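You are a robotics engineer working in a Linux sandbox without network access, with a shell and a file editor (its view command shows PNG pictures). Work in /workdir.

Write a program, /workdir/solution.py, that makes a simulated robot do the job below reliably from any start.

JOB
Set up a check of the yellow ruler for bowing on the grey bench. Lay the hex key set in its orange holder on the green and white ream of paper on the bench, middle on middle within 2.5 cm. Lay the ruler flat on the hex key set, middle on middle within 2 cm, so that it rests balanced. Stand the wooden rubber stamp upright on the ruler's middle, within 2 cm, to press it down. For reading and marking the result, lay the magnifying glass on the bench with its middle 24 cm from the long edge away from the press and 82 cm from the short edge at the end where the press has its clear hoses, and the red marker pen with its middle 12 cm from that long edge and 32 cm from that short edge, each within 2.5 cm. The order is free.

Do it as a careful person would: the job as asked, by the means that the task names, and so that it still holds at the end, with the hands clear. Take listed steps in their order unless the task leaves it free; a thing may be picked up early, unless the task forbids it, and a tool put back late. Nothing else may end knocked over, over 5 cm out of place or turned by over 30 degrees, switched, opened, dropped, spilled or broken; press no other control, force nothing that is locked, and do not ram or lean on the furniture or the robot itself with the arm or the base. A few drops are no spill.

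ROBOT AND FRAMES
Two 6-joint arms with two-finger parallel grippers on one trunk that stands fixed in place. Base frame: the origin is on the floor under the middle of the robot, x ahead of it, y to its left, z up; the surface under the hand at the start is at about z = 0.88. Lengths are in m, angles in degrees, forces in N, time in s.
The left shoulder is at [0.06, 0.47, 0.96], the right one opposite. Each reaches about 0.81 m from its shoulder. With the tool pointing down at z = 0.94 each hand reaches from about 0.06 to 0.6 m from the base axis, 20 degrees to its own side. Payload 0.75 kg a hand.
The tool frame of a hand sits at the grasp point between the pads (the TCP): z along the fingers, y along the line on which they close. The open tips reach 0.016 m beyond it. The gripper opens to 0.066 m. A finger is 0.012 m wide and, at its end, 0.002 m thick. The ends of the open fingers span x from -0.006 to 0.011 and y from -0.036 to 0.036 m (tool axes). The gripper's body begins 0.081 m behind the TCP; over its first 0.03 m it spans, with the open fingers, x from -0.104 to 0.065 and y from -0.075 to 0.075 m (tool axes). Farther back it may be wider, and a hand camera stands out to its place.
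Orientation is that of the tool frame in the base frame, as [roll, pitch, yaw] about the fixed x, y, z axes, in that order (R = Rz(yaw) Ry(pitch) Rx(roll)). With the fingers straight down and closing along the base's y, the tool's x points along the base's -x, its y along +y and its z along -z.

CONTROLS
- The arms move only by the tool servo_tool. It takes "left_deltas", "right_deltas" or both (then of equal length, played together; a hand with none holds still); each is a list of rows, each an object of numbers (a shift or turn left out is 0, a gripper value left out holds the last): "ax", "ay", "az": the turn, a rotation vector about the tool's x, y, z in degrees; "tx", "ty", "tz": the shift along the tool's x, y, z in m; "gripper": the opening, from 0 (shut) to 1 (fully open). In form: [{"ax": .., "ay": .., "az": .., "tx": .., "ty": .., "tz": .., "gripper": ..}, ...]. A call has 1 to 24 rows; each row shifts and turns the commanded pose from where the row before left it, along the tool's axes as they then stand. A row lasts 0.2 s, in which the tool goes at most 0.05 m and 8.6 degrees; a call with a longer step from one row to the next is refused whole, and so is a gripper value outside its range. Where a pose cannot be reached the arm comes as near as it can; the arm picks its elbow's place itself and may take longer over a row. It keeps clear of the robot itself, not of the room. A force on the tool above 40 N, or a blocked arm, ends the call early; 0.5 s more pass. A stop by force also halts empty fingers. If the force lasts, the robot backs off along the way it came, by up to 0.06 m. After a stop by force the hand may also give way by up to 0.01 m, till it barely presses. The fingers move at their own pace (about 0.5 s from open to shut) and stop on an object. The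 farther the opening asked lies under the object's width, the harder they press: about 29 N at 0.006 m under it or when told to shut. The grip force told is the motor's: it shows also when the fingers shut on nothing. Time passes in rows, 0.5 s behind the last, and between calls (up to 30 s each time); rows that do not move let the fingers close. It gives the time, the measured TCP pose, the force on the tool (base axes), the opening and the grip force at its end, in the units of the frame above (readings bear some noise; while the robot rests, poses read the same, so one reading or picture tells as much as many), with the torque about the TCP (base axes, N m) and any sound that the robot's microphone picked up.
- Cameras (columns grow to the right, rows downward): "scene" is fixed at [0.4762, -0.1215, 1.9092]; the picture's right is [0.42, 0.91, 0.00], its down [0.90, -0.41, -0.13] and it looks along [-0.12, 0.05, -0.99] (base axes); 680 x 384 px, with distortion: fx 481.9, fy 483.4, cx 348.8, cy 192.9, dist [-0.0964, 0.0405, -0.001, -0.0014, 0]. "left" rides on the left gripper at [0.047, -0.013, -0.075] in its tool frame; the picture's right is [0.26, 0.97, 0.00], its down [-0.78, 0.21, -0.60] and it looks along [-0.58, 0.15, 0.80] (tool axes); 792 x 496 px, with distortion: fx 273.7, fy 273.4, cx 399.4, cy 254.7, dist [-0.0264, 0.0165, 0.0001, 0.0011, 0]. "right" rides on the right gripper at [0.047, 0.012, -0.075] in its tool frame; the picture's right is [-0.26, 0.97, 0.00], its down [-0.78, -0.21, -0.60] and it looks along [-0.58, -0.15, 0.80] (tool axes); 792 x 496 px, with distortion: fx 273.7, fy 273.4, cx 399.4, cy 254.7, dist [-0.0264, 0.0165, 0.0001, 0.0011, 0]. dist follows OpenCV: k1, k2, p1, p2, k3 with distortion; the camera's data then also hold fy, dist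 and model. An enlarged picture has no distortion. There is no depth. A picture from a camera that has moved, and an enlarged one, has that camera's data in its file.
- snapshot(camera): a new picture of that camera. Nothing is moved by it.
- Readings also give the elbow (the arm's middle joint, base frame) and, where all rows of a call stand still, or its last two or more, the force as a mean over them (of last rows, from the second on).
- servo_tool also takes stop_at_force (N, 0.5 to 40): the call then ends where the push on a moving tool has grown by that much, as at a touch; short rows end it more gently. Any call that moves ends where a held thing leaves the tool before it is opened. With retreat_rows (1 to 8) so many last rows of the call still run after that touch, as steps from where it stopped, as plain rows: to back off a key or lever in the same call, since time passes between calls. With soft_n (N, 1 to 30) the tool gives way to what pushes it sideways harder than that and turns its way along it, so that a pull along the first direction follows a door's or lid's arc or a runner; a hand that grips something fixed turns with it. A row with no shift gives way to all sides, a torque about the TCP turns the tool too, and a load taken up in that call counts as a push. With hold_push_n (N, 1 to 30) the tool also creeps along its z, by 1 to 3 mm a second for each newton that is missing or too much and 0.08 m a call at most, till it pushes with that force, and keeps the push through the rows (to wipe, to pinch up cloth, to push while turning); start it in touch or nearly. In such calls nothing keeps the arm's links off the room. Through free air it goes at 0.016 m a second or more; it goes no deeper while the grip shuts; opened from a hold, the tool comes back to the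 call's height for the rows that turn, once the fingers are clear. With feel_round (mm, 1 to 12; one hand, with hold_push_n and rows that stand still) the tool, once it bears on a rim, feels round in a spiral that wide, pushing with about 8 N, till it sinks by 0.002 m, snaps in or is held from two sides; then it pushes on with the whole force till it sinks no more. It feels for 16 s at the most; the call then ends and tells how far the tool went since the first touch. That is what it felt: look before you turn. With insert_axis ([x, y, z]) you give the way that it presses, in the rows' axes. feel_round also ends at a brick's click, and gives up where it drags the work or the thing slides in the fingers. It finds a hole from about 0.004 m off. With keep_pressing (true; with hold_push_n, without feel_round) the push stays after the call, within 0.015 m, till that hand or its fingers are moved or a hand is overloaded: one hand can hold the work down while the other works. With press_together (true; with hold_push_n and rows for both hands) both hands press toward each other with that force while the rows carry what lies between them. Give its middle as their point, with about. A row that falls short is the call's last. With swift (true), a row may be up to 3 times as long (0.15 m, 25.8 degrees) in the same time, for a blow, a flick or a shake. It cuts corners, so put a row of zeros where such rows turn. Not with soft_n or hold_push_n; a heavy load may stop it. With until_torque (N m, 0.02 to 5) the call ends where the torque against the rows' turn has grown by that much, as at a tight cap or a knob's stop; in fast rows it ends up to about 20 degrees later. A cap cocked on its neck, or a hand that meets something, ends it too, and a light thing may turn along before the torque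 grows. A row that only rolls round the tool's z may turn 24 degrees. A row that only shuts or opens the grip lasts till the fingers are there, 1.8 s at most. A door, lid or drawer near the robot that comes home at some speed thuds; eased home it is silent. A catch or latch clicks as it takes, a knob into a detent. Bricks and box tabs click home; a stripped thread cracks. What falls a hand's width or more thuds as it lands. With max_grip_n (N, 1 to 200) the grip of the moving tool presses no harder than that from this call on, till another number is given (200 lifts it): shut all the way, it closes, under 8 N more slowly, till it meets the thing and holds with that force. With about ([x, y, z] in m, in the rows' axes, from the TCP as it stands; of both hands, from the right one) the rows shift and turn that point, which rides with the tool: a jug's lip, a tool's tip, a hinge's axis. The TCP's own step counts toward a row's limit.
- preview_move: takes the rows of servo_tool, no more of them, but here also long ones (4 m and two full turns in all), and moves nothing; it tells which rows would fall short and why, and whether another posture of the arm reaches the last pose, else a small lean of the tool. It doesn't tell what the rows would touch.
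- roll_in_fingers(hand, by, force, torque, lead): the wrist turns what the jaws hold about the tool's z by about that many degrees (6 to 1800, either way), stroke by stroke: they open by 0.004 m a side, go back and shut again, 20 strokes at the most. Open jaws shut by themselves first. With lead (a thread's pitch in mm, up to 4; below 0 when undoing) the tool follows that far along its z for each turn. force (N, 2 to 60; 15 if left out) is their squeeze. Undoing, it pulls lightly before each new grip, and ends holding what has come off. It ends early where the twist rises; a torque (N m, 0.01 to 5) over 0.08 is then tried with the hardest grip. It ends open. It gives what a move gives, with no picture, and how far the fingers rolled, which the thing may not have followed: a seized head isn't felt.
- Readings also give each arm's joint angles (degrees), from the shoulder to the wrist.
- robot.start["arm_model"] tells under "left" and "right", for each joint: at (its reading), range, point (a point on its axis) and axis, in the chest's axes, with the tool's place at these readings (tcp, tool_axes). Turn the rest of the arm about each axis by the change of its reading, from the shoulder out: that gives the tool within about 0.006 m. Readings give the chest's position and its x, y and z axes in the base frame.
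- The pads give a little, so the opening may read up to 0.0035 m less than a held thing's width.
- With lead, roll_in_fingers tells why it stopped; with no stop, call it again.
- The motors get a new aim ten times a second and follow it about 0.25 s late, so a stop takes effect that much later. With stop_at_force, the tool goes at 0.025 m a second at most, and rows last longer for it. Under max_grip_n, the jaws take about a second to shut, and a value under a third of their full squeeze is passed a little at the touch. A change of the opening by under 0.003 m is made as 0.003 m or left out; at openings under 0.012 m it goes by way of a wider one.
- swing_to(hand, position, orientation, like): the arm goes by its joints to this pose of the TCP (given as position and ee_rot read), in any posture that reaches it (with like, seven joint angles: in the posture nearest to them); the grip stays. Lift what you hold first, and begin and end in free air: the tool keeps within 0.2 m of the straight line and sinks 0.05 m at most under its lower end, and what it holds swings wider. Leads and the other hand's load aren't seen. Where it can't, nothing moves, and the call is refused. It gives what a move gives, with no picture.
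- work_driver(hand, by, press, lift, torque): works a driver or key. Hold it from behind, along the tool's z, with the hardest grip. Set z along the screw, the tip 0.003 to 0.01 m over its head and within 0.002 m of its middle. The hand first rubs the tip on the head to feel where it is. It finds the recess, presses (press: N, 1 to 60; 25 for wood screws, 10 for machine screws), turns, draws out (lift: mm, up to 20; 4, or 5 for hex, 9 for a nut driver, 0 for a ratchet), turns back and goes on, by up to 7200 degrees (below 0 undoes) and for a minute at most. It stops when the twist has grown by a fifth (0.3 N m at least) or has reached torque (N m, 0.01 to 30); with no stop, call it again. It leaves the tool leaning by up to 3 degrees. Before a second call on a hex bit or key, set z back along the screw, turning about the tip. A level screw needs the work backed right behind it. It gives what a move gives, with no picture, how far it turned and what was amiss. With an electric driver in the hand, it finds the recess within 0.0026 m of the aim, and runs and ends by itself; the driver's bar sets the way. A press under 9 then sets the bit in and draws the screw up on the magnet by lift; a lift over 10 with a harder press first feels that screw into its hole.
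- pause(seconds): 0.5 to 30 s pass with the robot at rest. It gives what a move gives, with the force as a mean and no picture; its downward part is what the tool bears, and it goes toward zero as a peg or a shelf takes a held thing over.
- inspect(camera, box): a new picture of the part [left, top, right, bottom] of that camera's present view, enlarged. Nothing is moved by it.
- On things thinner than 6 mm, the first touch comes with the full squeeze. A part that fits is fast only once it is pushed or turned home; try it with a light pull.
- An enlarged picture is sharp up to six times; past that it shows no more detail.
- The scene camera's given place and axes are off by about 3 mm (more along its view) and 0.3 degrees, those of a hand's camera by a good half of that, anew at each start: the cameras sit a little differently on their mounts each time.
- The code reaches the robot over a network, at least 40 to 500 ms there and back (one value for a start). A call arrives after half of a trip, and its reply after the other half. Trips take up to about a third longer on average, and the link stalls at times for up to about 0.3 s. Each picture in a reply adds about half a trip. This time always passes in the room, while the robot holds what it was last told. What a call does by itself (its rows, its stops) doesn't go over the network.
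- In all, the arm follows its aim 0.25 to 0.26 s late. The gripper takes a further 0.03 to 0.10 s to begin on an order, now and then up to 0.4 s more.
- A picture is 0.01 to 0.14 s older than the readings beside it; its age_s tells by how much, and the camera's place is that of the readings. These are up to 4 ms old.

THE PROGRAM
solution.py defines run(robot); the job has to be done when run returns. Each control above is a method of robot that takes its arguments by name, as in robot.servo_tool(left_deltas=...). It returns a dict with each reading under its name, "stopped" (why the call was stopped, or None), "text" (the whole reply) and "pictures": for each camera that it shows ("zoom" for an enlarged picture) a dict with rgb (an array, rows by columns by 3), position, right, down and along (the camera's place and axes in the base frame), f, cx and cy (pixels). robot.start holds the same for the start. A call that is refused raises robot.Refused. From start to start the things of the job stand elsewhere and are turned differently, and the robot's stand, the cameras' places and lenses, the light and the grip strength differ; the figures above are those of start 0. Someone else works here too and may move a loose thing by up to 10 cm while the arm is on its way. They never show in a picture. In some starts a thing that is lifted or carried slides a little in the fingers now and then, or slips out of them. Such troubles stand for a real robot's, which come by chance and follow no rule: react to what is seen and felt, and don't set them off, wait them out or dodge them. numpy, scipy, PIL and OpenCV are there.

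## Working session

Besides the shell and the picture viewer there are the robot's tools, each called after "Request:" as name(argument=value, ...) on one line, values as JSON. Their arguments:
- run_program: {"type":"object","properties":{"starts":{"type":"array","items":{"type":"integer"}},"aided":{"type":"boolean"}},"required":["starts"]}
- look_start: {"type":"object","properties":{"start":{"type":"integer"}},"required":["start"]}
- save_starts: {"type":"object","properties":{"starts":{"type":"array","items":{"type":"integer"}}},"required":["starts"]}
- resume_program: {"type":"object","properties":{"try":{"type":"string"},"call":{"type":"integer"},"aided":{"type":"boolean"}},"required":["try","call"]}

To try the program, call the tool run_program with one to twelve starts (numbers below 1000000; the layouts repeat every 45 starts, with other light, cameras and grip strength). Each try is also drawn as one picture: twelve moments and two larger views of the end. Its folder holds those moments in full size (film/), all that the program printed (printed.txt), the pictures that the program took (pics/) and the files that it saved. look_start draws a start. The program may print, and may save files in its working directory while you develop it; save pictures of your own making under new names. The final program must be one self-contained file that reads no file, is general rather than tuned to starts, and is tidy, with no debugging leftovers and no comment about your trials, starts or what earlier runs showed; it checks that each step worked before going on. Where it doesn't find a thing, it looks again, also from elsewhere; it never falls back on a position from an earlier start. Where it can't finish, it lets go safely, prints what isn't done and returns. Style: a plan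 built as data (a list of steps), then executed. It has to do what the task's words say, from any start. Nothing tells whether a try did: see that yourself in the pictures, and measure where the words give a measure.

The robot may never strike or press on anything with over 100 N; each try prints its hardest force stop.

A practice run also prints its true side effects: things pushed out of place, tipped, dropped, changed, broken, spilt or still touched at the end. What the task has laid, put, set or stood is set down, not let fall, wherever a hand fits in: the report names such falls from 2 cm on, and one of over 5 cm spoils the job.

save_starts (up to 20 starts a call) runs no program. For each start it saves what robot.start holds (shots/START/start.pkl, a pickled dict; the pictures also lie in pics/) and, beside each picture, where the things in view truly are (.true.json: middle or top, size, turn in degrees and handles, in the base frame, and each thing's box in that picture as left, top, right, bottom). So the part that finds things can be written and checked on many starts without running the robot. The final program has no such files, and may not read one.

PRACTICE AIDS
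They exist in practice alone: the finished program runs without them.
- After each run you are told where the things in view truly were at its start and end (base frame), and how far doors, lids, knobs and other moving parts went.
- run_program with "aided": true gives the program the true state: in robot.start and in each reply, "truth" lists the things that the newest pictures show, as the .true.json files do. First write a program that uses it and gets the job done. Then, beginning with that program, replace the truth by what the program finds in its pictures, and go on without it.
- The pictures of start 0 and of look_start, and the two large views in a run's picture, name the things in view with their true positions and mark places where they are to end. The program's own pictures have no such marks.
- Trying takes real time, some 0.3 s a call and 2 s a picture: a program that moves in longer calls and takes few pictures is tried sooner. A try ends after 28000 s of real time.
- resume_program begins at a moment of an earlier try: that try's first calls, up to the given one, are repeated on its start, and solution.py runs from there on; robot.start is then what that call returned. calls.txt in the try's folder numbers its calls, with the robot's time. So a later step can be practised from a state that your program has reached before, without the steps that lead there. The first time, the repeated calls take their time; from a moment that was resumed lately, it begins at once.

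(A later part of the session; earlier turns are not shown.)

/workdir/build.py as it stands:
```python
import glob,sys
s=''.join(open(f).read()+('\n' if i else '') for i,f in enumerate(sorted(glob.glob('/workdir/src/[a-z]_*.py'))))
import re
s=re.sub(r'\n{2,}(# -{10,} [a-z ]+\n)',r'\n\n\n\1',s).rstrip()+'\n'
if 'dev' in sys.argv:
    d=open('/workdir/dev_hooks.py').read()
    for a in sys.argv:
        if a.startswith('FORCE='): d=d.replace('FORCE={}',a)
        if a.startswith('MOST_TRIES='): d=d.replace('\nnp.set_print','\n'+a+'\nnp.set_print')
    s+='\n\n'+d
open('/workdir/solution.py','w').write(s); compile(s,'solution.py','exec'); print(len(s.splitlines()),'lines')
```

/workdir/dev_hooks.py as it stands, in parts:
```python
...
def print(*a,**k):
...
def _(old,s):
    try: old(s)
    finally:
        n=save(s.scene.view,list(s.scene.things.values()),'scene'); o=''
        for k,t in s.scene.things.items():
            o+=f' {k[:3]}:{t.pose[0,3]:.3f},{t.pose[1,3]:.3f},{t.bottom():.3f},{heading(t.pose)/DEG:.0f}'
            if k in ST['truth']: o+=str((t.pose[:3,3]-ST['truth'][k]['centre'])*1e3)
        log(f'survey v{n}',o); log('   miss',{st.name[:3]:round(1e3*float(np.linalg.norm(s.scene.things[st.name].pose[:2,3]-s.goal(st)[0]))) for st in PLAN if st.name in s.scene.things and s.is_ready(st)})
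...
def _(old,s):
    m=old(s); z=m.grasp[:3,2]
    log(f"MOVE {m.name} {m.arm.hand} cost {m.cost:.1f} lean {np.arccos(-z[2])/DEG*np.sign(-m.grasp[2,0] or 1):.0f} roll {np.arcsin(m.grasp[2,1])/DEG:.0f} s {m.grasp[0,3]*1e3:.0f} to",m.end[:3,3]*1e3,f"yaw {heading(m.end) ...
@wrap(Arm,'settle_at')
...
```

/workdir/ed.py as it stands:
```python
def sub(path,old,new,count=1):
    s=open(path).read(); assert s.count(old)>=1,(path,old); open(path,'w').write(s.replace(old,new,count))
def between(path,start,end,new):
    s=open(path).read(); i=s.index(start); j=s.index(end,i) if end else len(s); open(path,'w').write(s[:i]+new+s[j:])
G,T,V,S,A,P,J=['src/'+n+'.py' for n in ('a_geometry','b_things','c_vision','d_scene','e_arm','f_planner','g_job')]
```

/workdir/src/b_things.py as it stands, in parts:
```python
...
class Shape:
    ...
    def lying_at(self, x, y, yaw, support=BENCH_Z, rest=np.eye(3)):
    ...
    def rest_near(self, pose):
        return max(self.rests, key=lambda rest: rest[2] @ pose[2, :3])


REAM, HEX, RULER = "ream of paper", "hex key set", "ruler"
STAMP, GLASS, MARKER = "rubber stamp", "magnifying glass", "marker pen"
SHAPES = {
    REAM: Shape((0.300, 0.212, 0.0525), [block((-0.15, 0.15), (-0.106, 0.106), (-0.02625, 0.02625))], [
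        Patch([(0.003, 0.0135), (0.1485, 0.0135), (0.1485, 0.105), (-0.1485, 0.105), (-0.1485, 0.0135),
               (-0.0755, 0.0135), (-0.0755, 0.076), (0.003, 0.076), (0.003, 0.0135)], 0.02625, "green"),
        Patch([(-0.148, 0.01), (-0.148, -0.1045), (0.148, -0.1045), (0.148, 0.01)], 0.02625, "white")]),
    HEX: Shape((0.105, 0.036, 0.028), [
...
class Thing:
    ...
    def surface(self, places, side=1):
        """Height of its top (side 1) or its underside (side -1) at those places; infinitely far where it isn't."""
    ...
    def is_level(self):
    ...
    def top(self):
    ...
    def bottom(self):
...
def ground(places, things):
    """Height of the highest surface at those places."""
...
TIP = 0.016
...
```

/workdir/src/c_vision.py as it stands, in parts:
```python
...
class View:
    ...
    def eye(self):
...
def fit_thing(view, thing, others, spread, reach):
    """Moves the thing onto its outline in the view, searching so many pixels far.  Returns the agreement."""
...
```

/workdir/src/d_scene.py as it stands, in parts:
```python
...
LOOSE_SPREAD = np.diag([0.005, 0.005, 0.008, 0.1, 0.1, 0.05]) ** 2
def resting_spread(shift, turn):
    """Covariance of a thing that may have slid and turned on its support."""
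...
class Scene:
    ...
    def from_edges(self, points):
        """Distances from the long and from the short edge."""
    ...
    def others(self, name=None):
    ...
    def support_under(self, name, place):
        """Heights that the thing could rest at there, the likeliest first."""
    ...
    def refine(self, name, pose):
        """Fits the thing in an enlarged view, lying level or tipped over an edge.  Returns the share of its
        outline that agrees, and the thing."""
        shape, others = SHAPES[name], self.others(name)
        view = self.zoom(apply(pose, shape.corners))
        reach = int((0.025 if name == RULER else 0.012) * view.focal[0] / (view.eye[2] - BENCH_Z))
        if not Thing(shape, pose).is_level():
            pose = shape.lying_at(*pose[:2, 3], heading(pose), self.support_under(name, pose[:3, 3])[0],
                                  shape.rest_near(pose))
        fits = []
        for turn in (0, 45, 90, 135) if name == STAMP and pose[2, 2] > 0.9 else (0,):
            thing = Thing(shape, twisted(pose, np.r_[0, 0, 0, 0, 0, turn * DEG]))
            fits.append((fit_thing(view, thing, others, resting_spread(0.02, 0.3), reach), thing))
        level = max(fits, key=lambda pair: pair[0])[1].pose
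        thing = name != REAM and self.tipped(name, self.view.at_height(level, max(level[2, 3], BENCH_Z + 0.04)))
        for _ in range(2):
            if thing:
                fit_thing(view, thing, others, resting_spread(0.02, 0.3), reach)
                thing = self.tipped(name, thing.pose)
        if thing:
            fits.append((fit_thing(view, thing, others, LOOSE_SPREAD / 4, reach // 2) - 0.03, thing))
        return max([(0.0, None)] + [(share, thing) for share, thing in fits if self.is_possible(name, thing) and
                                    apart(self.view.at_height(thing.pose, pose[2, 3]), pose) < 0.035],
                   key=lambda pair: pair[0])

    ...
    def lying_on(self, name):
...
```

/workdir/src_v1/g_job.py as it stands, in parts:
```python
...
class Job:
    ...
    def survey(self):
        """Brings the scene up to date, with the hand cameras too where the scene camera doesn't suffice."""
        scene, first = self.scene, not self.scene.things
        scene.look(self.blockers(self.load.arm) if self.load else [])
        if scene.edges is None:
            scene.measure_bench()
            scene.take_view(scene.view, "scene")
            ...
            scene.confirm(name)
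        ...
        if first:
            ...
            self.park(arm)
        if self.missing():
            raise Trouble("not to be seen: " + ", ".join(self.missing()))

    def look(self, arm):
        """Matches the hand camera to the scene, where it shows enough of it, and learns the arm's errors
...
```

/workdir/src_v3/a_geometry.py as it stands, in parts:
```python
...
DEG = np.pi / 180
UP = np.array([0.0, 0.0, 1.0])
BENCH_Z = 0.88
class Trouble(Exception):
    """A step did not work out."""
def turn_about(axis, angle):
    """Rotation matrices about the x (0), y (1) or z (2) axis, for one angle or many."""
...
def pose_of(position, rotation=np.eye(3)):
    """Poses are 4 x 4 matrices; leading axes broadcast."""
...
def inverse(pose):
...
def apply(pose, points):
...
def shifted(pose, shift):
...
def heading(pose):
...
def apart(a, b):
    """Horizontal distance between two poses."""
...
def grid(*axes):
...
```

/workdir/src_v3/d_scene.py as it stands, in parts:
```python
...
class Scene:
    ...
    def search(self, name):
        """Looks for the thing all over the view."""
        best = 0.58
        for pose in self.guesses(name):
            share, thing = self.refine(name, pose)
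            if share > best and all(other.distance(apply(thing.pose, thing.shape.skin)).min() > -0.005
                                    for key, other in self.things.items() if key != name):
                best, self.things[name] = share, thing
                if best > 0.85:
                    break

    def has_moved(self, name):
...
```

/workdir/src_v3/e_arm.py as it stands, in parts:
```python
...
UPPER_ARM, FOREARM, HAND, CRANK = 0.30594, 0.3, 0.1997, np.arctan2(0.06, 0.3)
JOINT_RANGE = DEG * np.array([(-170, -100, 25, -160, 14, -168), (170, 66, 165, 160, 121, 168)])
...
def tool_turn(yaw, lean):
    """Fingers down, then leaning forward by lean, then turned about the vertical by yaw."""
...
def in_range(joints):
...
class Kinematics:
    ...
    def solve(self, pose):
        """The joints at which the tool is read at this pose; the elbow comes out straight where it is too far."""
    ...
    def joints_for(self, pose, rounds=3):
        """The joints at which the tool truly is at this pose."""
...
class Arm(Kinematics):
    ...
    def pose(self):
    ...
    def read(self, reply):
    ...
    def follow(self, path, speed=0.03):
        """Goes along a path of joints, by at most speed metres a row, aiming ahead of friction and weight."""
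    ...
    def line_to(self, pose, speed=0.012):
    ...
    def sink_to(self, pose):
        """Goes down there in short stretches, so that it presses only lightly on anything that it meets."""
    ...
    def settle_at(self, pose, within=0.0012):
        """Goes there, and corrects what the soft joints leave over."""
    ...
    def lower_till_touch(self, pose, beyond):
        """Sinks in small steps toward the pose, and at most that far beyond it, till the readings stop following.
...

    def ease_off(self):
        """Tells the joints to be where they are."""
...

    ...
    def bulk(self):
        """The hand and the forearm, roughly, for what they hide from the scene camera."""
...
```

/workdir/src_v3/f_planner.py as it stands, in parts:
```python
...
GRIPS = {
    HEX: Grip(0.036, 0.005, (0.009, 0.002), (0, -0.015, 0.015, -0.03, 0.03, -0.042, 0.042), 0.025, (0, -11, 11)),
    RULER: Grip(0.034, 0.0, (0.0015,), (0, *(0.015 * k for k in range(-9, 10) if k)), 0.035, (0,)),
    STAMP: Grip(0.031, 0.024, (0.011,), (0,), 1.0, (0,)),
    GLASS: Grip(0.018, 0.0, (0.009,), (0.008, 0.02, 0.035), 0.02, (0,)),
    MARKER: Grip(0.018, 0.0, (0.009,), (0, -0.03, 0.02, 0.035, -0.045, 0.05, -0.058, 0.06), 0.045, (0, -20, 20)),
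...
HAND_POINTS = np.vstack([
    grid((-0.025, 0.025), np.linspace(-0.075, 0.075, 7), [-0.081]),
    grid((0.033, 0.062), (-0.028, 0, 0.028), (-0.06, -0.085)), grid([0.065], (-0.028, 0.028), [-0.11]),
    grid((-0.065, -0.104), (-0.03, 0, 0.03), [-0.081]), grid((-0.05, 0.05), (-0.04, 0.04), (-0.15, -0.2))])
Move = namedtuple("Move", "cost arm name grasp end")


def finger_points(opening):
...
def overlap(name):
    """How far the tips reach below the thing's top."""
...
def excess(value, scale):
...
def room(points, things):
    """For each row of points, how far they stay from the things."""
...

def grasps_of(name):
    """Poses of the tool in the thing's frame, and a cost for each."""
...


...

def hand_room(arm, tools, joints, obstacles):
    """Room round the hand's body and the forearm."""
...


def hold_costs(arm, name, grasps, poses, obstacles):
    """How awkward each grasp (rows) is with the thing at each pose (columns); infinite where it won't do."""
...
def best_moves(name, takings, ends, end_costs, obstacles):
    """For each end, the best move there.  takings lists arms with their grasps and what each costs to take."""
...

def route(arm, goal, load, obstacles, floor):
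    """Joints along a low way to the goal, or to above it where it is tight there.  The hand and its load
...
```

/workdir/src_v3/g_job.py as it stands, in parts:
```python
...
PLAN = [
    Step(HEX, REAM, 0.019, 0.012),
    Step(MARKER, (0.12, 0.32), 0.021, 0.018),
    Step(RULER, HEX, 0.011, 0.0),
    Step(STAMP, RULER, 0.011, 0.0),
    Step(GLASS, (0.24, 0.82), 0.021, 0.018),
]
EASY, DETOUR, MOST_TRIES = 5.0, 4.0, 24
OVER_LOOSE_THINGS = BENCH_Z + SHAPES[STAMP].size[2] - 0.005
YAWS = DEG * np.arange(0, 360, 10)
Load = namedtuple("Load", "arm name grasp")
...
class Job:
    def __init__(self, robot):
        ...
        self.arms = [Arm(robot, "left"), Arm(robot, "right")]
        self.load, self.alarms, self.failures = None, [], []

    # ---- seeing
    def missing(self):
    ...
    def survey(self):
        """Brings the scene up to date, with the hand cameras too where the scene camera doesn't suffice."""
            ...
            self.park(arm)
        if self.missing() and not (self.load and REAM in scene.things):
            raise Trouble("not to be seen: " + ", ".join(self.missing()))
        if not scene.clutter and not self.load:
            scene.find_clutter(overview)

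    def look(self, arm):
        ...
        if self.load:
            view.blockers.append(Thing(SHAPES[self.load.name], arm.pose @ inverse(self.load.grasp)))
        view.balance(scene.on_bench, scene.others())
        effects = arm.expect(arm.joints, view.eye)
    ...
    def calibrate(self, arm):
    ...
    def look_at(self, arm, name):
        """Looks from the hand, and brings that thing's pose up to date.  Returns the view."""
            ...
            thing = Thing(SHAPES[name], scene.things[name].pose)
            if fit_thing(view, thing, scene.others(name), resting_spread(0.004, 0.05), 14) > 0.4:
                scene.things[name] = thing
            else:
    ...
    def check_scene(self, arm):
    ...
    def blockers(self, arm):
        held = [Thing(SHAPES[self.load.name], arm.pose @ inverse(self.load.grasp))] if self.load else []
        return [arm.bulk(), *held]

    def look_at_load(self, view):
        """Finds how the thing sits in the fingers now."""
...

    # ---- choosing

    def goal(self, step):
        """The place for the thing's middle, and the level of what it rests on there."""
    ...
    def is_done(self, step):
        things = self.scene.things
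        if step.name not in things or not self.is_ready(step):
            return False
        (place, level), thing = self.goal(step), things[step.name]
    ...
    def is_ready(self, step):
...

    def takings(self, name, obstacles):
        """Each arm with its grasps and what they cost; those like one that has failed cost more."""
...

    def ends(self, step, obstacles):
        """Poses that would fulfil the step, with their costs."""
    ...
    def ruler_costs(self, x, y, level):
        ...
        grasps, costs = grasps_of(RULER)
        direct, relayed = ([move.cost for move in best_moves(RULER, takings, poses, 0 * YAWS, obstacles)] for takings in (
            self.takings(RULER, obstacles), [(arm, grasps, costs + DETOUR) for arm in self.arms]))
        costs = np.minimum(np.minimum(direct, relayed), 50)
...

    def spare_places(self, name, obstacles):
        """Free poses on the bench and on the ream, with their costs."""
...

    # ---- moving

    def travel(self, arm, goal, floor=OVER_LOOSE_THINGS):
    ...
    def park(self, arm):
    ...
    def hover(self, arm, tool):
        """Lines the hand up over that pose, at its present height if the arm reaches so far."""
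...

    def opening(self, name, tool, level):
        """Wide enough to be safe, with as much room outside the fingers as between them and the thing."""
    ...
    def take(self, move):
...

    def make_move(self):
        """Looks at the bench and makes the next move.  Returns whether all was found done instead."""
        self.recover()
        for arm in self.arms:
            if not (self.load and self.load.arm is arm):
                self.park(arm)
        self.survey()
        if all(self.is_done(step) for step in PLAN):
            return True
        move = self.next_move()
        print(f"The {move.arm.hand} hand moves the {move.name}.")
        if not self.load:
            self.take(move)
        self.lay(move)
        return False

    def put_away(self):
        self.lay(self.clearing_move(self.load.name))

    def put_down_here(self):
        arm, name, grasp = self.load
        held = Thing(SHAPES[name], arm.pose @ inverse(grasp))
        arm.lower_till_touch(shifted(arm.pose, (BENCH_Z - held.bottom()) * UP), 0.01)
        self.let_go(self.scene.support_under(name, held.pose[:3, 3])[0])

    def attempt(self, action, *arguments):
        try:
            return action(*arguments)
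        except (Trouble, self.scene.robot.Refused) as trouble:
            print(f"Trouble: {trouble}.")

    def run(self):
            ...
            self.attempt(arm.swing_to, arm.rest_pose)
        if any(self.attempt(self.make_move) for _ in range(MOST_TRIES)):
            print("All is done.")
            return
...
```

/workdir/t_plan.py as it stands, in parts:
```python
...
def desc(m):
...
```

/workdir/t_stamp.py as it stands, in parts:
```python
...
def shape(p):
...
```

```bash
cd /workdir && cat > /tmp/e4.py <<'E'
exec(open('ed.py').read())
sub(T,'''        return max(self.rests, key=lambda rest: rest[2] @ pose[2, :3])
''','''        return max(self.rests, key=lambda rest: rest[2] @ pose[2, :3])

    def levelled(self, pose, support):
        rest = self.rest_near(pose)
        return self.lying_at(*pose[:2, 3], heading(pose[:3, :3] @ rest.T), support, rest)
''')
sub(S,'''            pose = shape.lying_at(*pose[:2, 3], heading(pose), self.support_under(name, pose[:3, 3])[0],
                                  shape.rest_near(pose))
''','''            pose = shape.levelled(pose, self.support_under(name, pose[:3, 3])[0])
''')
# ---------------- arm
sub(A,'''    def ease_off(self):''','''    def push(self, start, shift):
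        """Moves from that pose by the shift, aiming ahead by as much as the resistance calls for, within bounds."""
        length = np.linalg.norm(shift)
        for aim in np.arange(0.004, length + 0.03, 0.004):
            self.follow([self.joints_for(shifted(start, shift * aim / length))])
            progress = (self.pose[:3, 3] - start[:3, 3]) @ shift / length
            if progress > length or aim - progress > 0.03:
                break

    def ease_off(self):''')
# ---------------- planner
sub(P,'''Move = namedtuple("Move", "cost arm name grasp end")
''','''# A move brings a thing to its end pose, with the tool at the grasp (a pose in the thing's frame).  It carries
# the thing, or slides it with the shut fingertips.
Move = namedtuple("Move", "cost arm name grasp end slides", defaults=[False])
NO_MOVE = Move(np.inf, None, None, None, None)
''')
between(P,"def grasps_of(","def hand_room",'''def room_beside(points, levels, things):
    """The same, for just those things that rise above each row's level."""
    least = np.full(len(points), 0.04)
    for thing in things:
        beside = thing.top() > levels + 0.002
        least[beside] = np.minimum(least[beside], room(points[beside], [thing]))
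    return least


def cheapest(moves):
    return min([NO_MOVE, *moves], key=lambda move: move.cost)


def grasps_of(name, pose=np.eye(4)):
    """Poses of the tool in the thing's frame that come from above when it lies like that, and a cost for each.
    The stamp is taken by its knob, which is the same from all sides."""
    grip, thing = GRIPS[name], Thing(SHAPES[name], pose)
    turns, leans = (np.arange(0, 360, 15), 105) if name == STAMP else ((0, 180), 45)
    place, depth, turn, lean, roll = grid(grip.places, grip.depths, turns, np.arange(-leans, leans + 1, 7.5), grip.rolls).T
    turn, lean, roll = turn * DEG, lean * DEG, roll * DEG
    costs = ((place - grip.places[0]) / grip.leeway) ** 2 + 1.0 * (depth < grip.depths[0])
    depth = np.minimum(depth, thing.shape.size[2] / 2 + grip.height - (grip.width / 2 + 0.005) * np.abs(np.sin(roll)))
    slant = lean * (name != STAMP)
    corner = np.maximum(0.006 - depth / 2, 0) * np.clip(slant / (15 * DEG), -1, 1)
    back = (depth - (0.006 - np.abs(corner)) * np.abs(np.sin(slant))) / np.cos(slant)
    pinch = np.c_[0.002 + corner, 0 * back, TIP - back]
    grasps = (pose_of(np.c_[place, 0 * place, 0 * place + grip.height], turn_about(0, roll) @ tool_turn(turn, lean))
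              @ pose_of(-pinch))
    tools = pose @ grasps
    usable = ((room(apply(tools, HAND_POINTS), [thing]) > 0.004) & (tools[:, 2, 2] < -np.cos(66 * DEG))
              & (np.abs(tools[:, 2, 1]) < 0.5)
              & (apply(tools, finger_points(grip.width + 0.006))[..., 2].min(1) > thing.bottom() - 0.0015))
    return grasps[usable], costs[usable]


def presses_on(thing, name):
    """Poses of the shut tool in the thing's frame, with the tips on its top."""
    spot = apply(thing.pose, np.array([(0, 0, -0.029) if name == STAMP else (GRIPS[name].places[0], 0, 0)]))
    yaw, lean = DEG * grid(np.arange(0, 360, 20), (-25, 0, 20, 35)).T
    return inverse(thing.pose) @ tips_at((*spot[0, :2], thing.surface(spot)[0]), tool_turn(yaw, lean))


def tips_at(point, turn):
    return pose_of(point, turn) @ pose_of((-0.002, 0, -TIP))


def finger_room(tools, opening, levels, obstacles):
    """Room beside the fingers, which work on a thing whose underside is at those levels."""
    points = apply(tools, finger_points(opening))
    return room_beside(points, np.maximum(levels, points[..., 2].min(-1) - 0.004), obstacles)


def borne(tools, levels, obstacles):
    """Whether the support at those levels reaches under the fingertips, so that touching it can be felt."""
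    tips = apply(tools, TIP * UP[None])
    tips[:, 0, 2] = levels - 0.002
    return (levels < BENCH_Z + 0.003) | (room(tips, obstacles) < 0.014)


''')
between(P,"def hold_costs(","def route(",'''def hold_costs(arm, name, grasps, poses, obstacles, laying=False, shut=False):
    """How awkward each grasp (rows) is with the thing at each pose (columns); infinite where it won't do."""
    tools = poses[None] @ grasps[:, None]
    costs = np.full(tools.shape[:2], np.inf)
    wrists = tools[..., :3, 3] - HAND * tools[..., :3, 2]
    near = (np.linalg.norm(wrists - arm.shoulder, axis=-1) < UPPER_ARM + FOREARM + 0.02) & (tools[..., 2, 2] < -0.4)
    near[near] = (np.abs(arm.solve(tools[near]) - JOINT_RANGE.mean(0)) < np.ptp(JOINT_RANGE, axis=0) / 2 + 0.3).all(-1)
    if not near.any():
        return costs
    rises = (0, 0.015 + (0 if shut else overlap(name)))
    joints, above = (arm.joints_for(shifted(tools[near], rise * UP), 1) for rise in rises)
    reached = in_range(joints) & in_range(above)
    near[near], joints, above = reached, joints[reached], above[reached]
    tools, levels = tools[near], np.broadcast_to(apply(poses, SHAPES[name].corners)[..., 2].min(-1), near.shape)[near]
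    beside = finger_room(tools, 0 if shut else GRIPS[name].width, levels, obstacles)
    body = hand_room(arm, tools, joints, obstacles)
    lean = np.arctan2(-tools[:, 2, 0], -tools[:, 2, 2])
    cost = (excess(45 * DEG - above[:, 2], 14 * DEG) + excess(30 * DEG - joints[:, 4], 15 * DEG)
            + 0.5 * (joints[:, 3] / (70 * DEG)) ** 2 + 0.5 * (joints[:, 5] / (120 * DEG)) ** 2
            + 0.3 * (lean / (45 * DEG)) ** 2 + excess(-lean, 55 * DEG) + 1.5 * (np.abs(tools[:, 2, 1]) > 0.1)
            + excess(0.02 - beside, 0.007) + excess(0.025 - body, 0.012))
    usable = (beside > 0.004) & (body > 0.005) & (borne(tools, levels, obstacles) | (not laying))
    costs[near] = np.where(usable, cost, np.inf)
    return costs


def lying_costs(name, poses, obstacles):
    """How tight it is for the thing at each pose."""
    points = apply(poses, SHAPES[name].skin)
    least = room_beside(points, points[..., 2].min(-1), obstacles)
    return np.where(least > 0.003, excess(0.016 - least, 0.007), np.inf)


def best_move(name, takings, ends, end_costs, obstacles):
    """The best move to any of the ends, and the least cost for each.  takings lists arms with their grasps
    and what each costs to take."""
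    moves, least, usable = [], np.full(len(ends), np.inf), np.isfinite(end_costs)
    for arm, grasps, taking in takings:
        rows = np.argsort(taking)[:min(150, np.isfinite(taking).sum())]
        if len(rows) and usable.any():
            costs = (taking[rows, None] + end_costs[usable]
                     + hold_costs(arm, name, grasps[rows], ends[usable], obstacles, laying=True))
            row, column = np.unravel_index(costs.argmin(), costs.shape)
            moves.append(Move(costs.min(), arm, name, grasps[rows[row]], ends[usable][column]))
            least[usable] = np.minimum(least[usable], costs.min(0))
    return cheapest(moves), least


def onward_costs(arms, name, starts, obstacles, ends=None, end_costs=None):
    """For each start (all in one rest), the cost of taking the thing and, if ends are given, of laying it at one."""
    grasps, grasp_costs = grasps_of(name, starts[0])
    best = np.full(len(starts), np.inf)
    for arm in arms:
        costs, rows = grasp_costs, np.arange(len(grasps))
        if ends is not None:
            usable = np.isfinite(end_costs)
            laying = hold_costs(arm, name, grasps, ends[usable], obstacles, laying=True) + end_costs[usable]
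            costs = grasp_costs + laying.min(1, initial=np.inf)
            rows = np.argsort(costs)[:min(24, np.isfinite(costs).sum())]
        taking = costs[rows, None] + hold_costs(arm, name, grasps[rows], starts, obstacles)
        best = np.minimum(best, taking.min(0, initial=np.inf))
    return best


''')
E
python3 /tmp/e4.py; cat t_plan.py | cut -c1-200
```

```text
from lib import *
import json,pickle,sys,time
class R0:
    start={h+k:v for h in('left','right') for k,v in(('_position',[.1,.28 if h=='left' else -.28,1.12]),('_ee_rot',[180,0,180]),('_width',.066))}
def setup(s):
    tr=json.load(open(f'shots/{s}/pics/000_scene.true.json'))['things']; b=[t for t in tr if t['name']=='layout bench'][0]['top']
    J=Job(R0()); S=J.scene; S.things=true_things(tr); S.edges=np.array([(-1,0,.35-b[0]),(0,1,b[1]+.8)])
    S.clutter=[Thing(Shape((0,0,0),[block((-.12,.12),(-.1625,.1625),(0,.032))]),pose_of((b[0]+.045,b[1]-.165,.88)))]
    for a in J.arms: a.joints=a.solve(a.rest_pose)
    return J
def desc(m):
    z=m.grasp[:3,2]; lean=np.arccos(-z[2])/DEG*np.sign(-m.grasp[2,0] or 1)
    return f"{m.name[:3]}/{m.arm.hand[0]} c{m.cost:.1f} l{lean:.0f}{'r' if abs(m.grasp[2,1])>.1 else ''} s{m.grasp[0,3]*1e3:.0f}"
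def sim(J):
    o=''
    for k in range(10):
        if all(J.is_done(st) for st in PLAN): return o
        try:
            m=J.next_move(); st=[x for x in PLAN if x.name==m.name][0]; off=np.linalg.norm(m.end[:2,3]-J.goal(st)[0])
            o+=desc(m)+(f' o{off*1e3:.0f}' if off>.001 else '')+' | '
            a=m.arm; T=J.scene.things; fp=finger_points(.05)
            route(a,shifted(T[m.name].pose@m.grasp,(overlap(m.name)+.015)*UP),fp,J.scene.others(),OVER_LOOSE_THINGS)
            a.joints=a.joints_for(T[m.name].pose@m.grasp); del T[m.name]
            route(a,shifted(m.end@m.grasp,.018*UP),np.vstack([fp,apply(inverse(m.grasp),SHAPES[m.name].skin)]),J.scene.others(),BENCH_Z)
            T[m.name]=Thing(SHAPES[m.name],m.end); a.joints=a.joints_for(shifted(m.end@m.grasp,(overlap(m.name)+.008)*UP))
            route(a,a.rest_pose,fp,J.scene.others(),OVER_LOOSE_THINGS); a.joints=a.solve(a.rest_pose)
        except Trouble as e: return o+' !!! '+str(e)
    return o+' !!! loop'
if __name__=='__main__':
    for s in eval(sys.argv[1]):
        t0=time.time(); o=sim(setup(s))
        if len(sys.argv)<3: o=' |'.join(p for p in o.split(' |') if '!' in p or ' c' in p and float(p.split(' c')[1].split()[0])>3.5)
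        print(s,o,round(time.time()-t0),flush=True)
```

```bash
cd /workdir && cat > /tmp/e5.py <<'E'
exec(open('ed.py').read())
sub(J,"EASY, DETOUR, MOST_TRIES = 5.0, 4.0, 24\n","EASY, HARD, DETOUR = 5.0, 12.0, 4.0\nMOST_TRIES, MOST_DEAD_ENDS, MOST_REAM_SHIFT = 32, 3, 0.03\n")
sub(J,'''        self.load, self.alarms, self.failures = None, [], []
''','''        self.load, self.alarms, self.failures, self.fallen = None, [], [], set()
        self.ream_shift, self.dead_ends = 0.0, 0
''')
sub(J,'''        if self.missing() and not (self.load and REAM in scene.things):
            raise Trouble("not to be seen: " + ", ".join(self.missing()))
        if not scene.clutter and not self.load:
''','''        if self.missing():
            print("Not to be seen: " + ", ".join(self.missing()) + ".")
        elif not scene.clutter and not self.load:
''')
sub(J,'''            if fit_thing(view, thing, scene.others(name), resting_spread(0.004, 0.05), 14) > 0.4:
''','''            spread = resting_spread(0.004, 0.05) if thing.is_level() else LOOSE_SPREAD
            if fit_thing(view, thing, scene.others(name), spread, 14) > 0.4:
''')
between(J,"        best = 0.5\n","    # ---- choosing",'''        best = 0.5
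        for slide, swing in ((0, 0), (0.006, 0), (0.012, 0), (0, 15), (0, -15), (0, 30), (0, -30)):
            hand = shifted(arm.pose @ pose_of(0 * UP, turn_about(1, swing * DEG)), -slide * UP)
            slid = Thing(thing.shape, hand @ inverse(grasp))
            share = fit_thing(view, slid, [], spread, 30) if best < 0.9 else 0
            if share > best:
                best, self.load = share + 0.1, Load(arm, name, inverse(slid.pose) @ arm.pose)

''')
sub(J,'''        if step.name not in things or not self.is_ready(step):
''','''        if step.name not in things or step.name in self.fallen or not self.is_ready(step):
''')
between(J,"    def takings(self","    def ends(self",'''    def penalties(self, arm, name, grasps):
        """Grasps like one that has failed cost more."""
        return sum(2 * np.exp(-(((grasps - failed.grasp) * (2, 2, 2, 30)) ** 2).sum((1, 2)))
                   for failed in self.failures if failed.arm is arm and failed.name == name)

    def takings(self, name, obstacles):
        """Each arm with its grasps and what they cost.  Closing fingertips should not scrape over a light thing."""
        if self.load and self.load.name == name:
            return [(self.load.arm, self.load.grasp[None], np.zeros(1))]
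        start = self.scene.things[name].pose
        grasps, costs = grasps_of(name, start)
        tips = apply(shifted(start @ grasps, -0.007 * UP), finger_points(GRIPS[name].width + 0.01))
        costs += HARD * (room(tips, [thing for thing in obstacles if thing.shape is not SHAPES[REAM]]) < 0.002)
        return [(arm, grasps, costs + hold_costs(arm, name, grasps, start[None], obstacles)[:, 0]
                 + self.penalties(arm, name, grasps)) for arm in self.arms]

''')
sub(J,'''        direct, relayed = ([move.cost for move in best_moves(RULER, takings, poses, 0 * YAWS, obstacles)] for takings in (
''','''        direct, relayed = (best_move(RULER, takings, poses, 0 * YAWS, obstacles)[1] for takings in (
''')
between(J,"    def spare_places(self","    # ---- moving",'''    def spare_places(self, name, rest, obstacles):
        """Free poses in that rest on the bench and on the ream, with their costs."""
        x, y, yaw = grid(np.arange(0.28, 0.62, 0.04), np.arange(-0.5, 0.51, 0.05), YAWS[::2]).T
        ream, places = self.scene.things[REAM], np.c_[x, y, 0 * x]
        on_ream = (np.abs(apply(inverse(ream.pose), places)[:, :2]) < ream.shape.size[:2] / 2 - 0.045).all(1)
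        on_ream &= name not in (MARKER, GLASS)
        poses = SHAPES[name].lying_at(x, y, yaw, np.where(on_ream, ream.top(), BENCH_Z), rest)
        poses = poses[self.scene.from_edges(apply(poses, SHAPES[name].corners)).min((1, 2)) > 0.01]
        costs = lying_costs(name, poses, obstacles)
        return poses[np.isfinite(costs)], costs[np.isfinite(costs)]

    def direct_move(self, step, obstacles):
        return best_move(step.name, self.takings(step.name, obstacles), *self.ends(step, obstacles), obstacles)[0]

    def move_aside(self, name, obstacles, onward):
        """The best move to a spare place; onward gives the later cost of each.  A toppled thing may stay so."""
        shape, moves = SHAPES[name], []
        rest = shape.rest_near(self.held().pose if self.load else self.scene.things[name].pose)
        for rest in [rest] if rest is shape.rests[0] else [shape.rests[0], rest]:
            places, costs = self.spare_places(name, rest, obstacles)
            costs += DETOUR + onward(places)
            for arm, grasps, taking in self.takings(name, obstacles):
                stretch = excess(np.linalg.norm(places[:, :3, 3] - arm.shoulder, axis=1) - 0.52, 0.07)
                likely = np.argsort(costs + stretch)[:400]
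                moves.append(best_move(name, [(arm, grasps, taking)], places[likely], costs[likely], obstacles)[0])
        return cheapest(moves)

    def relay_move(self, step, obstacles):
        """A move to where the other hand, or another grasp, can take the thing on."""
        ends = self.ends(step, obstacles)
        return self.move_aside(step.name, obstacles,
                               lambda places: onward_costs(self.arms, step.name, places, obstacles, *ends))

    def clearing_move(self, name):
        """A move that only takes the thing, or the topmost one on it, away from the others."""
        scene = self.scene
        if name in scene.things:
            name = max([name, *scene.lying_on(name)], key=lambda key: scene.things[key].pose[2, 3])
        things = [thing for key, thing in scene.things.items() if key != REAM]
        goals = np.array([self.goal(step)[0] for step in PLAN if self.is_ready(step)])

        def crowding(places):
            gaps = np.linalg.norm(places[:, None, :2, 3] - goals, axis=-1).min(1)
            return excess(0.2 - gaps, 0.04) + sum(excess(0.15 - apart(places, thing.pose), 0.04) for thing in things)

        return self.move_aside(name, scene.others(name), crowding)

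    def best_slide(self, name, presses, ends, end_costs):
        obstacles, moves = self.scene.others(name), []
        poses = np.array([self.scene.things[name].pose, *ends])
        for arm in self.arms:
            costs = hold_costs(arm, name, presses, poses, obstacles, shut=True)
            costs = (costs[:, :1] + costs[:, 1:]) / 2 + end_costs + np.reshape(self.penalties(arm, name, presses), (-1, 1))
            row, column = np.unravel_index(costs.argmin(), costs.shape)
            moves.append(Move(costs.min(), arm, name, presses[row], ends[column], slides=True))
        return cheapest(moves)

    def dragging_move(self, name):
        """A drag by the thing's top to where the fingers fit round it.  The key holder tips off its side by that."""
        scene, thing, obstacles = self.scene, self.scene.things[name], self.scene.others(name)
        on_side = name == HEX and abs(thing.pose[2, 1]) > 0.7
        turn, length = grid(DEG * np.arange(90, 450, 180 if on_side else 45), (0.03, 0.055)).T
        shifts = turn_about(2, heading(thing.pose) + turn)[..., 0] * length[:, None]
        ends = shifted(thing.pose, shifts)
        x, y = ends[:, :2, 3].T
        level = scene.support_under(name, thing.pose[:3, 3])[0]
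        after = thing.shape.lying_at(x, y, heading(thing.pose), level) if on_side else np.array(
            [thing.shape.levelled(end, level) for end in ends])
        gaps = np.array([room_beside(apply(shifted(thing.pose, share * shifts), thing.shape.skin), level + 0 * x, obstacles)
                         for share in (0, 0.3, 0.6, 1)])
        free = ((gaps.min(0) > np.minimum(gaps[0], 0.004) - 0.002) & (scene.from_edges(ends[:, :3, 3]).min(1) > 0.04)
                & [scene.support_under(name, place)[0] == level for place in ends[:, :3, 3]])
        costs = 2 * DETOUR + length / 0.03 + onward_costs(self.arms, name, after, obstacles)
        return self.best_slide(name, presses_on(thing, name), ends, np.where(free, costs, np.inf))

    def room_making_move(self, step):
        """A short push on the ream, if it leaves no room at the step's place on the bench."""
        ream = self.scene.things[REAM]
        place = apply(inverse(ream.pose), np.array([(*self.goal(step)[0], BENCH_Z)]))[0, :2]
        gaps = np.abs(place) - ream.shape.size[:2] / 2
        side = gaps.argmax()
        length = min(0.02 - gaps[side], MOST_REAM_SHIFT - self.ream_shift)
        if step.onto in SHAPES or gaps[side] > 0.01 or length < 0.008:
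            return NO_MOVE
        inward = turn_about(2, side * np.pi / 2 + (place[side] > 0) * np.pi)
        along, turn, lean = grid((0, -0.03, 0.03), DEG * np.arange(-30, 31, 15), DEG * np.array([30, 40])).T
        spots = np.c_[0 * along - ream.shape.size[side] / 2 - 0.012, along, 0 * along + 0.008]
        presses = pose_of(0 * UP, inward) @ tips_at(spots, tool_turn(turn, lean))
        return self.best_slide(REAM, presses, [ream.pose @ pose_of(length * inward[:, 0])], 0)

    def next_move(self):
        """The first open step that is easy, else the least hard way on."""
        scene = self.scene
        if REAM not in scene.things:
            raise Trouble(f"nothing can be done without the {REAM}")
        steps = [step for step in PLAN if self.is_ready(step) and not self.is_done(step)
                 and (step.name == self.load.name if self.load else step.name in scene.things)]
        free = [step for step in steps if self.load or not scene.lying_on(step.name)]
        best = cheapest([self.room_making_move(step) for step in steps if not self.load])
        if best.cost < HARD:
            return best
        for step in free:
            best = cheapest([best, self.direct_move(step, scene.others(step.name))])
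            if best.cost < EASY:
                return best
        best = cheapest([best] + [self.relay_move(step, scene.others(step.name)) for step in free])
        if best.cost > HARD and not self.load:
            best = cheapest([best] + [self.dragging_move(step.name) for step in free])
        if best is NO_MOVE:
            best = cheapest([self.clearing_move(name) for name in self.in_the_way(steps)])
        if best is NO_MOVE:
            self.fallen.clear()
            raise Trouble("no way was found to go on")
        return best

    def in_the_way(self, steps):
        """Things without which one of the steps could be done, or a thing could at least be taken."""
        scene = self.scene
        if self.load:
            return [self.load.name]

        def helps(name, step):
            obstacles = [thing for thing in scene.others(step.name) if thing is not scene.things[name]]
            return self.direct_move(step, obstacles) is not NO_MOVE or self.relay_move(step, obstacles) is not NO_MOVE

        return [name for step in steps for name in scene.lying_on(step.name)] or [
            name for name in scene.things if name != REAM and any(name != step.name and helps(name, step) for step in steps)]

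''')
sub(J,'''        held = [Thing(SHAPES[self.load.name], arm.pose @ inverse(self.load.grasp))] if self.load else []
        return [arm.bulk(), *held]
''','''        return [arm.bulk(), self.held()] if self.load else [arm.bulk()]

    def held(self):
        return Thing(SHAPES[self.load.name], self.load.arm.pose @ inverse(self.load.grasp))
''')
sub(J,"            view.blockers.append(Thing(SHAPES[self.load.name], arm.pose @ inverse(self.load.grasp)))\n","            view.blockers.append(self.held())\n")
between(J,"    def opening(self","    def make_move(self",'''    def opening(self, name, tool):
        """Wide enough to be safe, with as much room outside the fingers as between them and the thing."""
        level = self.scene.things[name].bottom()
        gap = finger_room(tool[None], GRIPS[name].width, level, self.scene.others(name))[0] / 2
        return GRIPS[name].width + 2 * np.clip(gap, 0.0035, 0.011 if abs(tool[2, 1]) < 0.1 else 0.006)

    def is_holding(self, within=0.007):
        return abs(self.load.arm.width - GRIPS[self.load.name].width + 0.001) < within

    def check_load(self, within=0.007):
        if not self.is_holding(within):
            raise Trouble(f"the {self.load.name} is not in the {self.load.arm.hand} hand as it should be")

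    def tool_for(self, move, rise=0.0):
        return shifted(self.scene.things[move.name].pose @ move.grasp, rise * UP)

    def approach(self, move, opening, rise):
        """Brings the hand to that height over its grasp, checking on the way that all is still where it was.
        From here on the move counts as failed till it has worked."""
        arm = move.arm
        self.calibrate(arm)
        arm.grip(opening)
        for floor in (OVER_LOOSE_THINGS, BENCH_Z):
            self.travel(arm, self.tool_for(move, rise + 0.009), floor)
            self.check_scene(arm)
            self.look_at(arm, move.name)
        self.hover(arm, self.tool_for(move))
        self.failures.append(move)
        arm.sink_to(self.tool_for(move, rise))
        self.look_at(arm, move.name)
        self.hover(arm, self.tool_for(move))

    def feel_down(self, arm, tool, beyond):
        arm.sink_to(shifted(tool, 0.008 * UP))
        self.hover(arm, tool)
        return arm.lower_till_touch(tool, beyond)

    def take(self, move):
        """The fingertips go down till they touch if they are meant to come close to the support, or if the thing
        is thin; where nothing is under a thin thing, that takes them a little past it."""
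        arm, name, grasp = move.arm, move.name, move.grasp
        self.approach(move, self.opening(name, self.tool_for(move)), overlap(name) + 0.006)
        tool, thing = self.tool_for(move), self.scene.things[name]
        tips = apply(tool, finger_points(arm.width))
        gap = (tips[:, 2] - ground(tips, self.scene.others(name))).min()
        if gap > 0.003 and overlap(name) > 0.005:
            arm.sink_to(shifted(tool, 0.001 * UP))
            arm.settle_at(tool, 0.002)
        else:
            self.feel_down(arm, tool, 0.009 if gap < 0.003 else 0.006)
            arm.ease_off()
            if gap > 0.003:
                grasp = inverse(thing.pose) @ arm.pose
        arm.grip(0)
        self.load = Load(arm, name, grasp)
        self.check_load(0.0035)
        self.failures.pop()
        del self.scene.things[name]

    def slide(self, move):
        """Drags a light thing by its top, or pushes the ream by its side."""
        arm, name, scene = move.arm, move.name, self.scene
        shift = (move.end - scene.things[name].pose)[:3, 3]
        self.approach(move, 0, 0.025 if name == REAM else 0.012)
        start, lead = self.tool_for(move), (name == REAM) * 0.008 * shift / np.linalg.norm(shift)
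        if name == REAM:
            arm.sink_to(start)
            self.ream_shift, scene.cards = self.ream_shift + np.linalg.norm(shift), []
        elif self.feel_down(arm, start, 0.012):
            start = shifted(arm.pose, -0.004 * UP)
        else:
            raise Trouble(f"the {name} is not under the fingertips")
        scene.things[name] = Thing(SHAPES[name], move.end)
        scene.unsure.add(name)
        arm.push(start, shift + lead)
        arm.ease_off()
        arm.line_to(shifted(arm.pose, 0.02 * UP - lead))

    def lay(self, move):
        arm, name, things = move.arm, move.name, self.scene.things
        level = Thing(SHAPES[name], move.end).bottom()
        base = next((key for key, thing in things.items() if abs(thing.top() - level) < 0.001), None)
        relative = inverse(things[base].pose) @ move.end if base else None

        def tool(rise=0.0):
            """Where the hand is to be when the thing or the fingertips touch down, or so far above that."""
            pose = (things[base].pose @ relative if base else move.end) @ self.load.grasp
            return shifted(pose, (rise + max(0, level - apply(pose, finger_points(arm.width))[:, 2].min())) * UP)

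        self.travel(arm, tool(0.02), BENCH_Z)
        self.check_scene(arm)
        for rise in (0.014, 0.008):
            self.check_load()
            self.look_at_load(self.look_at(arm, base))
            self.hover(arm, tool())
            arm.sink_to(tool(rise))
        self.hover(arm, tool())
        if not arm.lower_till_touch(tool(), 0.014):
            raise Trouble(f"the {name} doesn't touch down")
        arm.ease_off()
        self.check_load()
        self.fallen.discard(name)
        self.let_go(level)

    def let_go(self, level=None):
        """Opens the hand, notes the thing as lying below it (on that level, if known), and draws the fingers out."""
        (arm, name, _), held = self.load, self.held()
        level = level or self.scene.support_under(name, held.pose[:3, 3])[0]
        self.scene.things[name] = Thing(held.shape, held.shape.levelled(held.pose, level))
        self.scene.unsure.add(name)
        self.load, arm.trim = None, np.zeros(6)
        arm.grip(self.opening(name, arm.pose))
        arm.line_to(shifted(arm.pose, (overlap(name) + 0.01) * UP), 0.008)

    def recover(self):
        """After trouble, a hand that has lost its load opens, and one that has it leaves the scene camera's way.
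        What has fallen has to be set down anew, wherever it has landed."""
        if not self.load:
            return
        arm, name, _ = self.load
        if name in self.scene.things:
            self.let_go()
        elif not self.is_holding():
            self.fallen.add(name)
            self.let_go()
        else:
            aside = (arm.pose[:3, 3] + (0.4, arm.shoulder[1], arm.pose[2, 3])) / 2
            self.travel(arm, pose_of(aside, arm.pose[:3, :3]), BENCH_Z)

''')
between(J,"    def make_move(self","    def attempt(self",'''    def make_move(self):
        """Looks at the bench and makes the next move.  Returns whether all was found done instead."""
        self.recover()
        for arm in self.arms:
            if not (self.load and self.load.arm is arm):
                self.park(arm)
        self.dead_ends += 1
        self.survey()
        if all(self.is_done(step) for step in PLAN):
            return True
        move, self.dead_ends = self.next_move(), 0
        print(f"The {move.arm.hand} hand {'slides' if move.slides else 'carries'} the {move.name}.")
        if move.slides:
            self.slide(move)
        else:
            if not self.load:
                self.take(move)
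            self.lay(move)
        return False

    def put_away(self):
        move = self.clearing_move(self.load.name)
        if move is not NO_MOVE:
            self.lay(move)

    def put_down_here(self):
        arm = self.load.arm
        arm.lower_till_touch(shifted(arm.pose, (BENCH_Z - self.held().bottom()) * UP), 0.01)
        self.let_go()

''')
sub(J,'''        if any(self.attempt(self.make_move) for _ in range(MOST_TRIES)):
''','''        if any(self.attempt(self.make_move) for _ in range(MOST_TRIES) if self.dead_ends < MOST_DEAD_ENDS):
''')
sub(P,"    return min([NO_MOVE, *moves], key=lambda move: move.cost)\n","    \"\"\"NO_MOVE if none is possible.\"\"\"\n    return min([NO_MOVE, *moves], key=lambda move: move.cost)\n")
sub('t_plan.py',"            m=J.next_move(); st=","            m=J.next_move()\n            if m.slides:\n                o+='SLIDE '+desc(m)+str(((m.end-J.scene.things[m.name].pose)[:2,3]*1e3).round())+' | '; J.ream_shift+=.02*(m.name==REAM); J.scene.things[m.name]=Thing(SHAPES[m.name],m.end); continue\n            st=")
sub('t_plan.py',"    z=m.grasp[:3,2]; lean=np.arccos(-z[2])/DEG*np.sign(-m.grasp[2,0] or 1)","    lean=np.arctan2(-m.grasp[2,0],-m.grasp[2,2])/DEG")
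sub('t_plan.py',"if '!' in p or","if '!' in p or 'SLI' in p or")
sub('dev_hooks.py',"lean {np.arccos(-z[2])/DEG*np.sign(-m.grasp[2,0] or 1):.0f}","{'SLIDE ' if m.slides else ''}lean {np.arctan2(-m.grasp[2,0],-m.grasp[2,2])/DEG:.0f} up {m.end[2,2]:.0f}")
sub('dev_hooks.py',"{heading(t.pose)/DEG:.0f}'","{heading(t.pose)/DEG:.0f}'+('' if t.pose[2,2]>.9997 else 'RP'+str(Rotation.from_matrix(t.pose[:3,:3]).as_euler('xyz',degrees=True)[:2].round()))")
E
python3 /tmp/e5.py && python3 build.py && (python3 t_plan.py 'range(0,35,2)' > /tmp/p0.txt 2>&1 & python3 t_plan.py 'range(1,35,2)' > /tmp/p1.txt 2>&1; wait; sort -n /tmp/p0.txt /tmp/p1.txt)
```

```text
1746 lines
0  hex/l c8.1 l23r s1 19
1  rub/r c4.4 l0 s2 o276 14
2  9
3  8
4  10
5  8
6  10
7  10
8  rub/r c4.4 l0 s2 o276 13
9  hex/l c6.6 l30r s-16 17
10  rul/l c6.7 l30 s14 | rub/r c4.1 l0 s2 o190 23
11  12
12 hex/l c4.1 l38 s-18 o6 | rub/r c4.7 l0 s2 o503 15
13  rul/r c4.9 l7 s3 o398 14
14  9
15  8
16 hex/l c4.6 l15r s-14 6
17  rub/r c5.4 l0 s2 o304 15
18  10
19  rul/r c3.8 l30 s-31 12
20  12
21  8
22  hex/l c5.2 l0 s2 o346 15
23 SLIDE rea/l c0.1 l30 s-167[23. -2.] | rub/r c5.0 l38 s-1 o262 | mar/l c5.1 l0r s2 o6 24
24  rul/r c11.3 l15 s-87 o101 11
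25  9
26  SLIDE rul/r c9.4 l20 s-2[  0. -30.] 12
27  rul/l c4.2 l45 s-35 | rub/r c4.4 l0 s2 o389 16
28  7
29 SLIDE rea/l c0.3 l30 s-27[ -3. -18.] 6
30  7
31  5
32  11
33  SLIDE rul/r c9.1 l20 s-2[  0. -30.] 10
34  11
```

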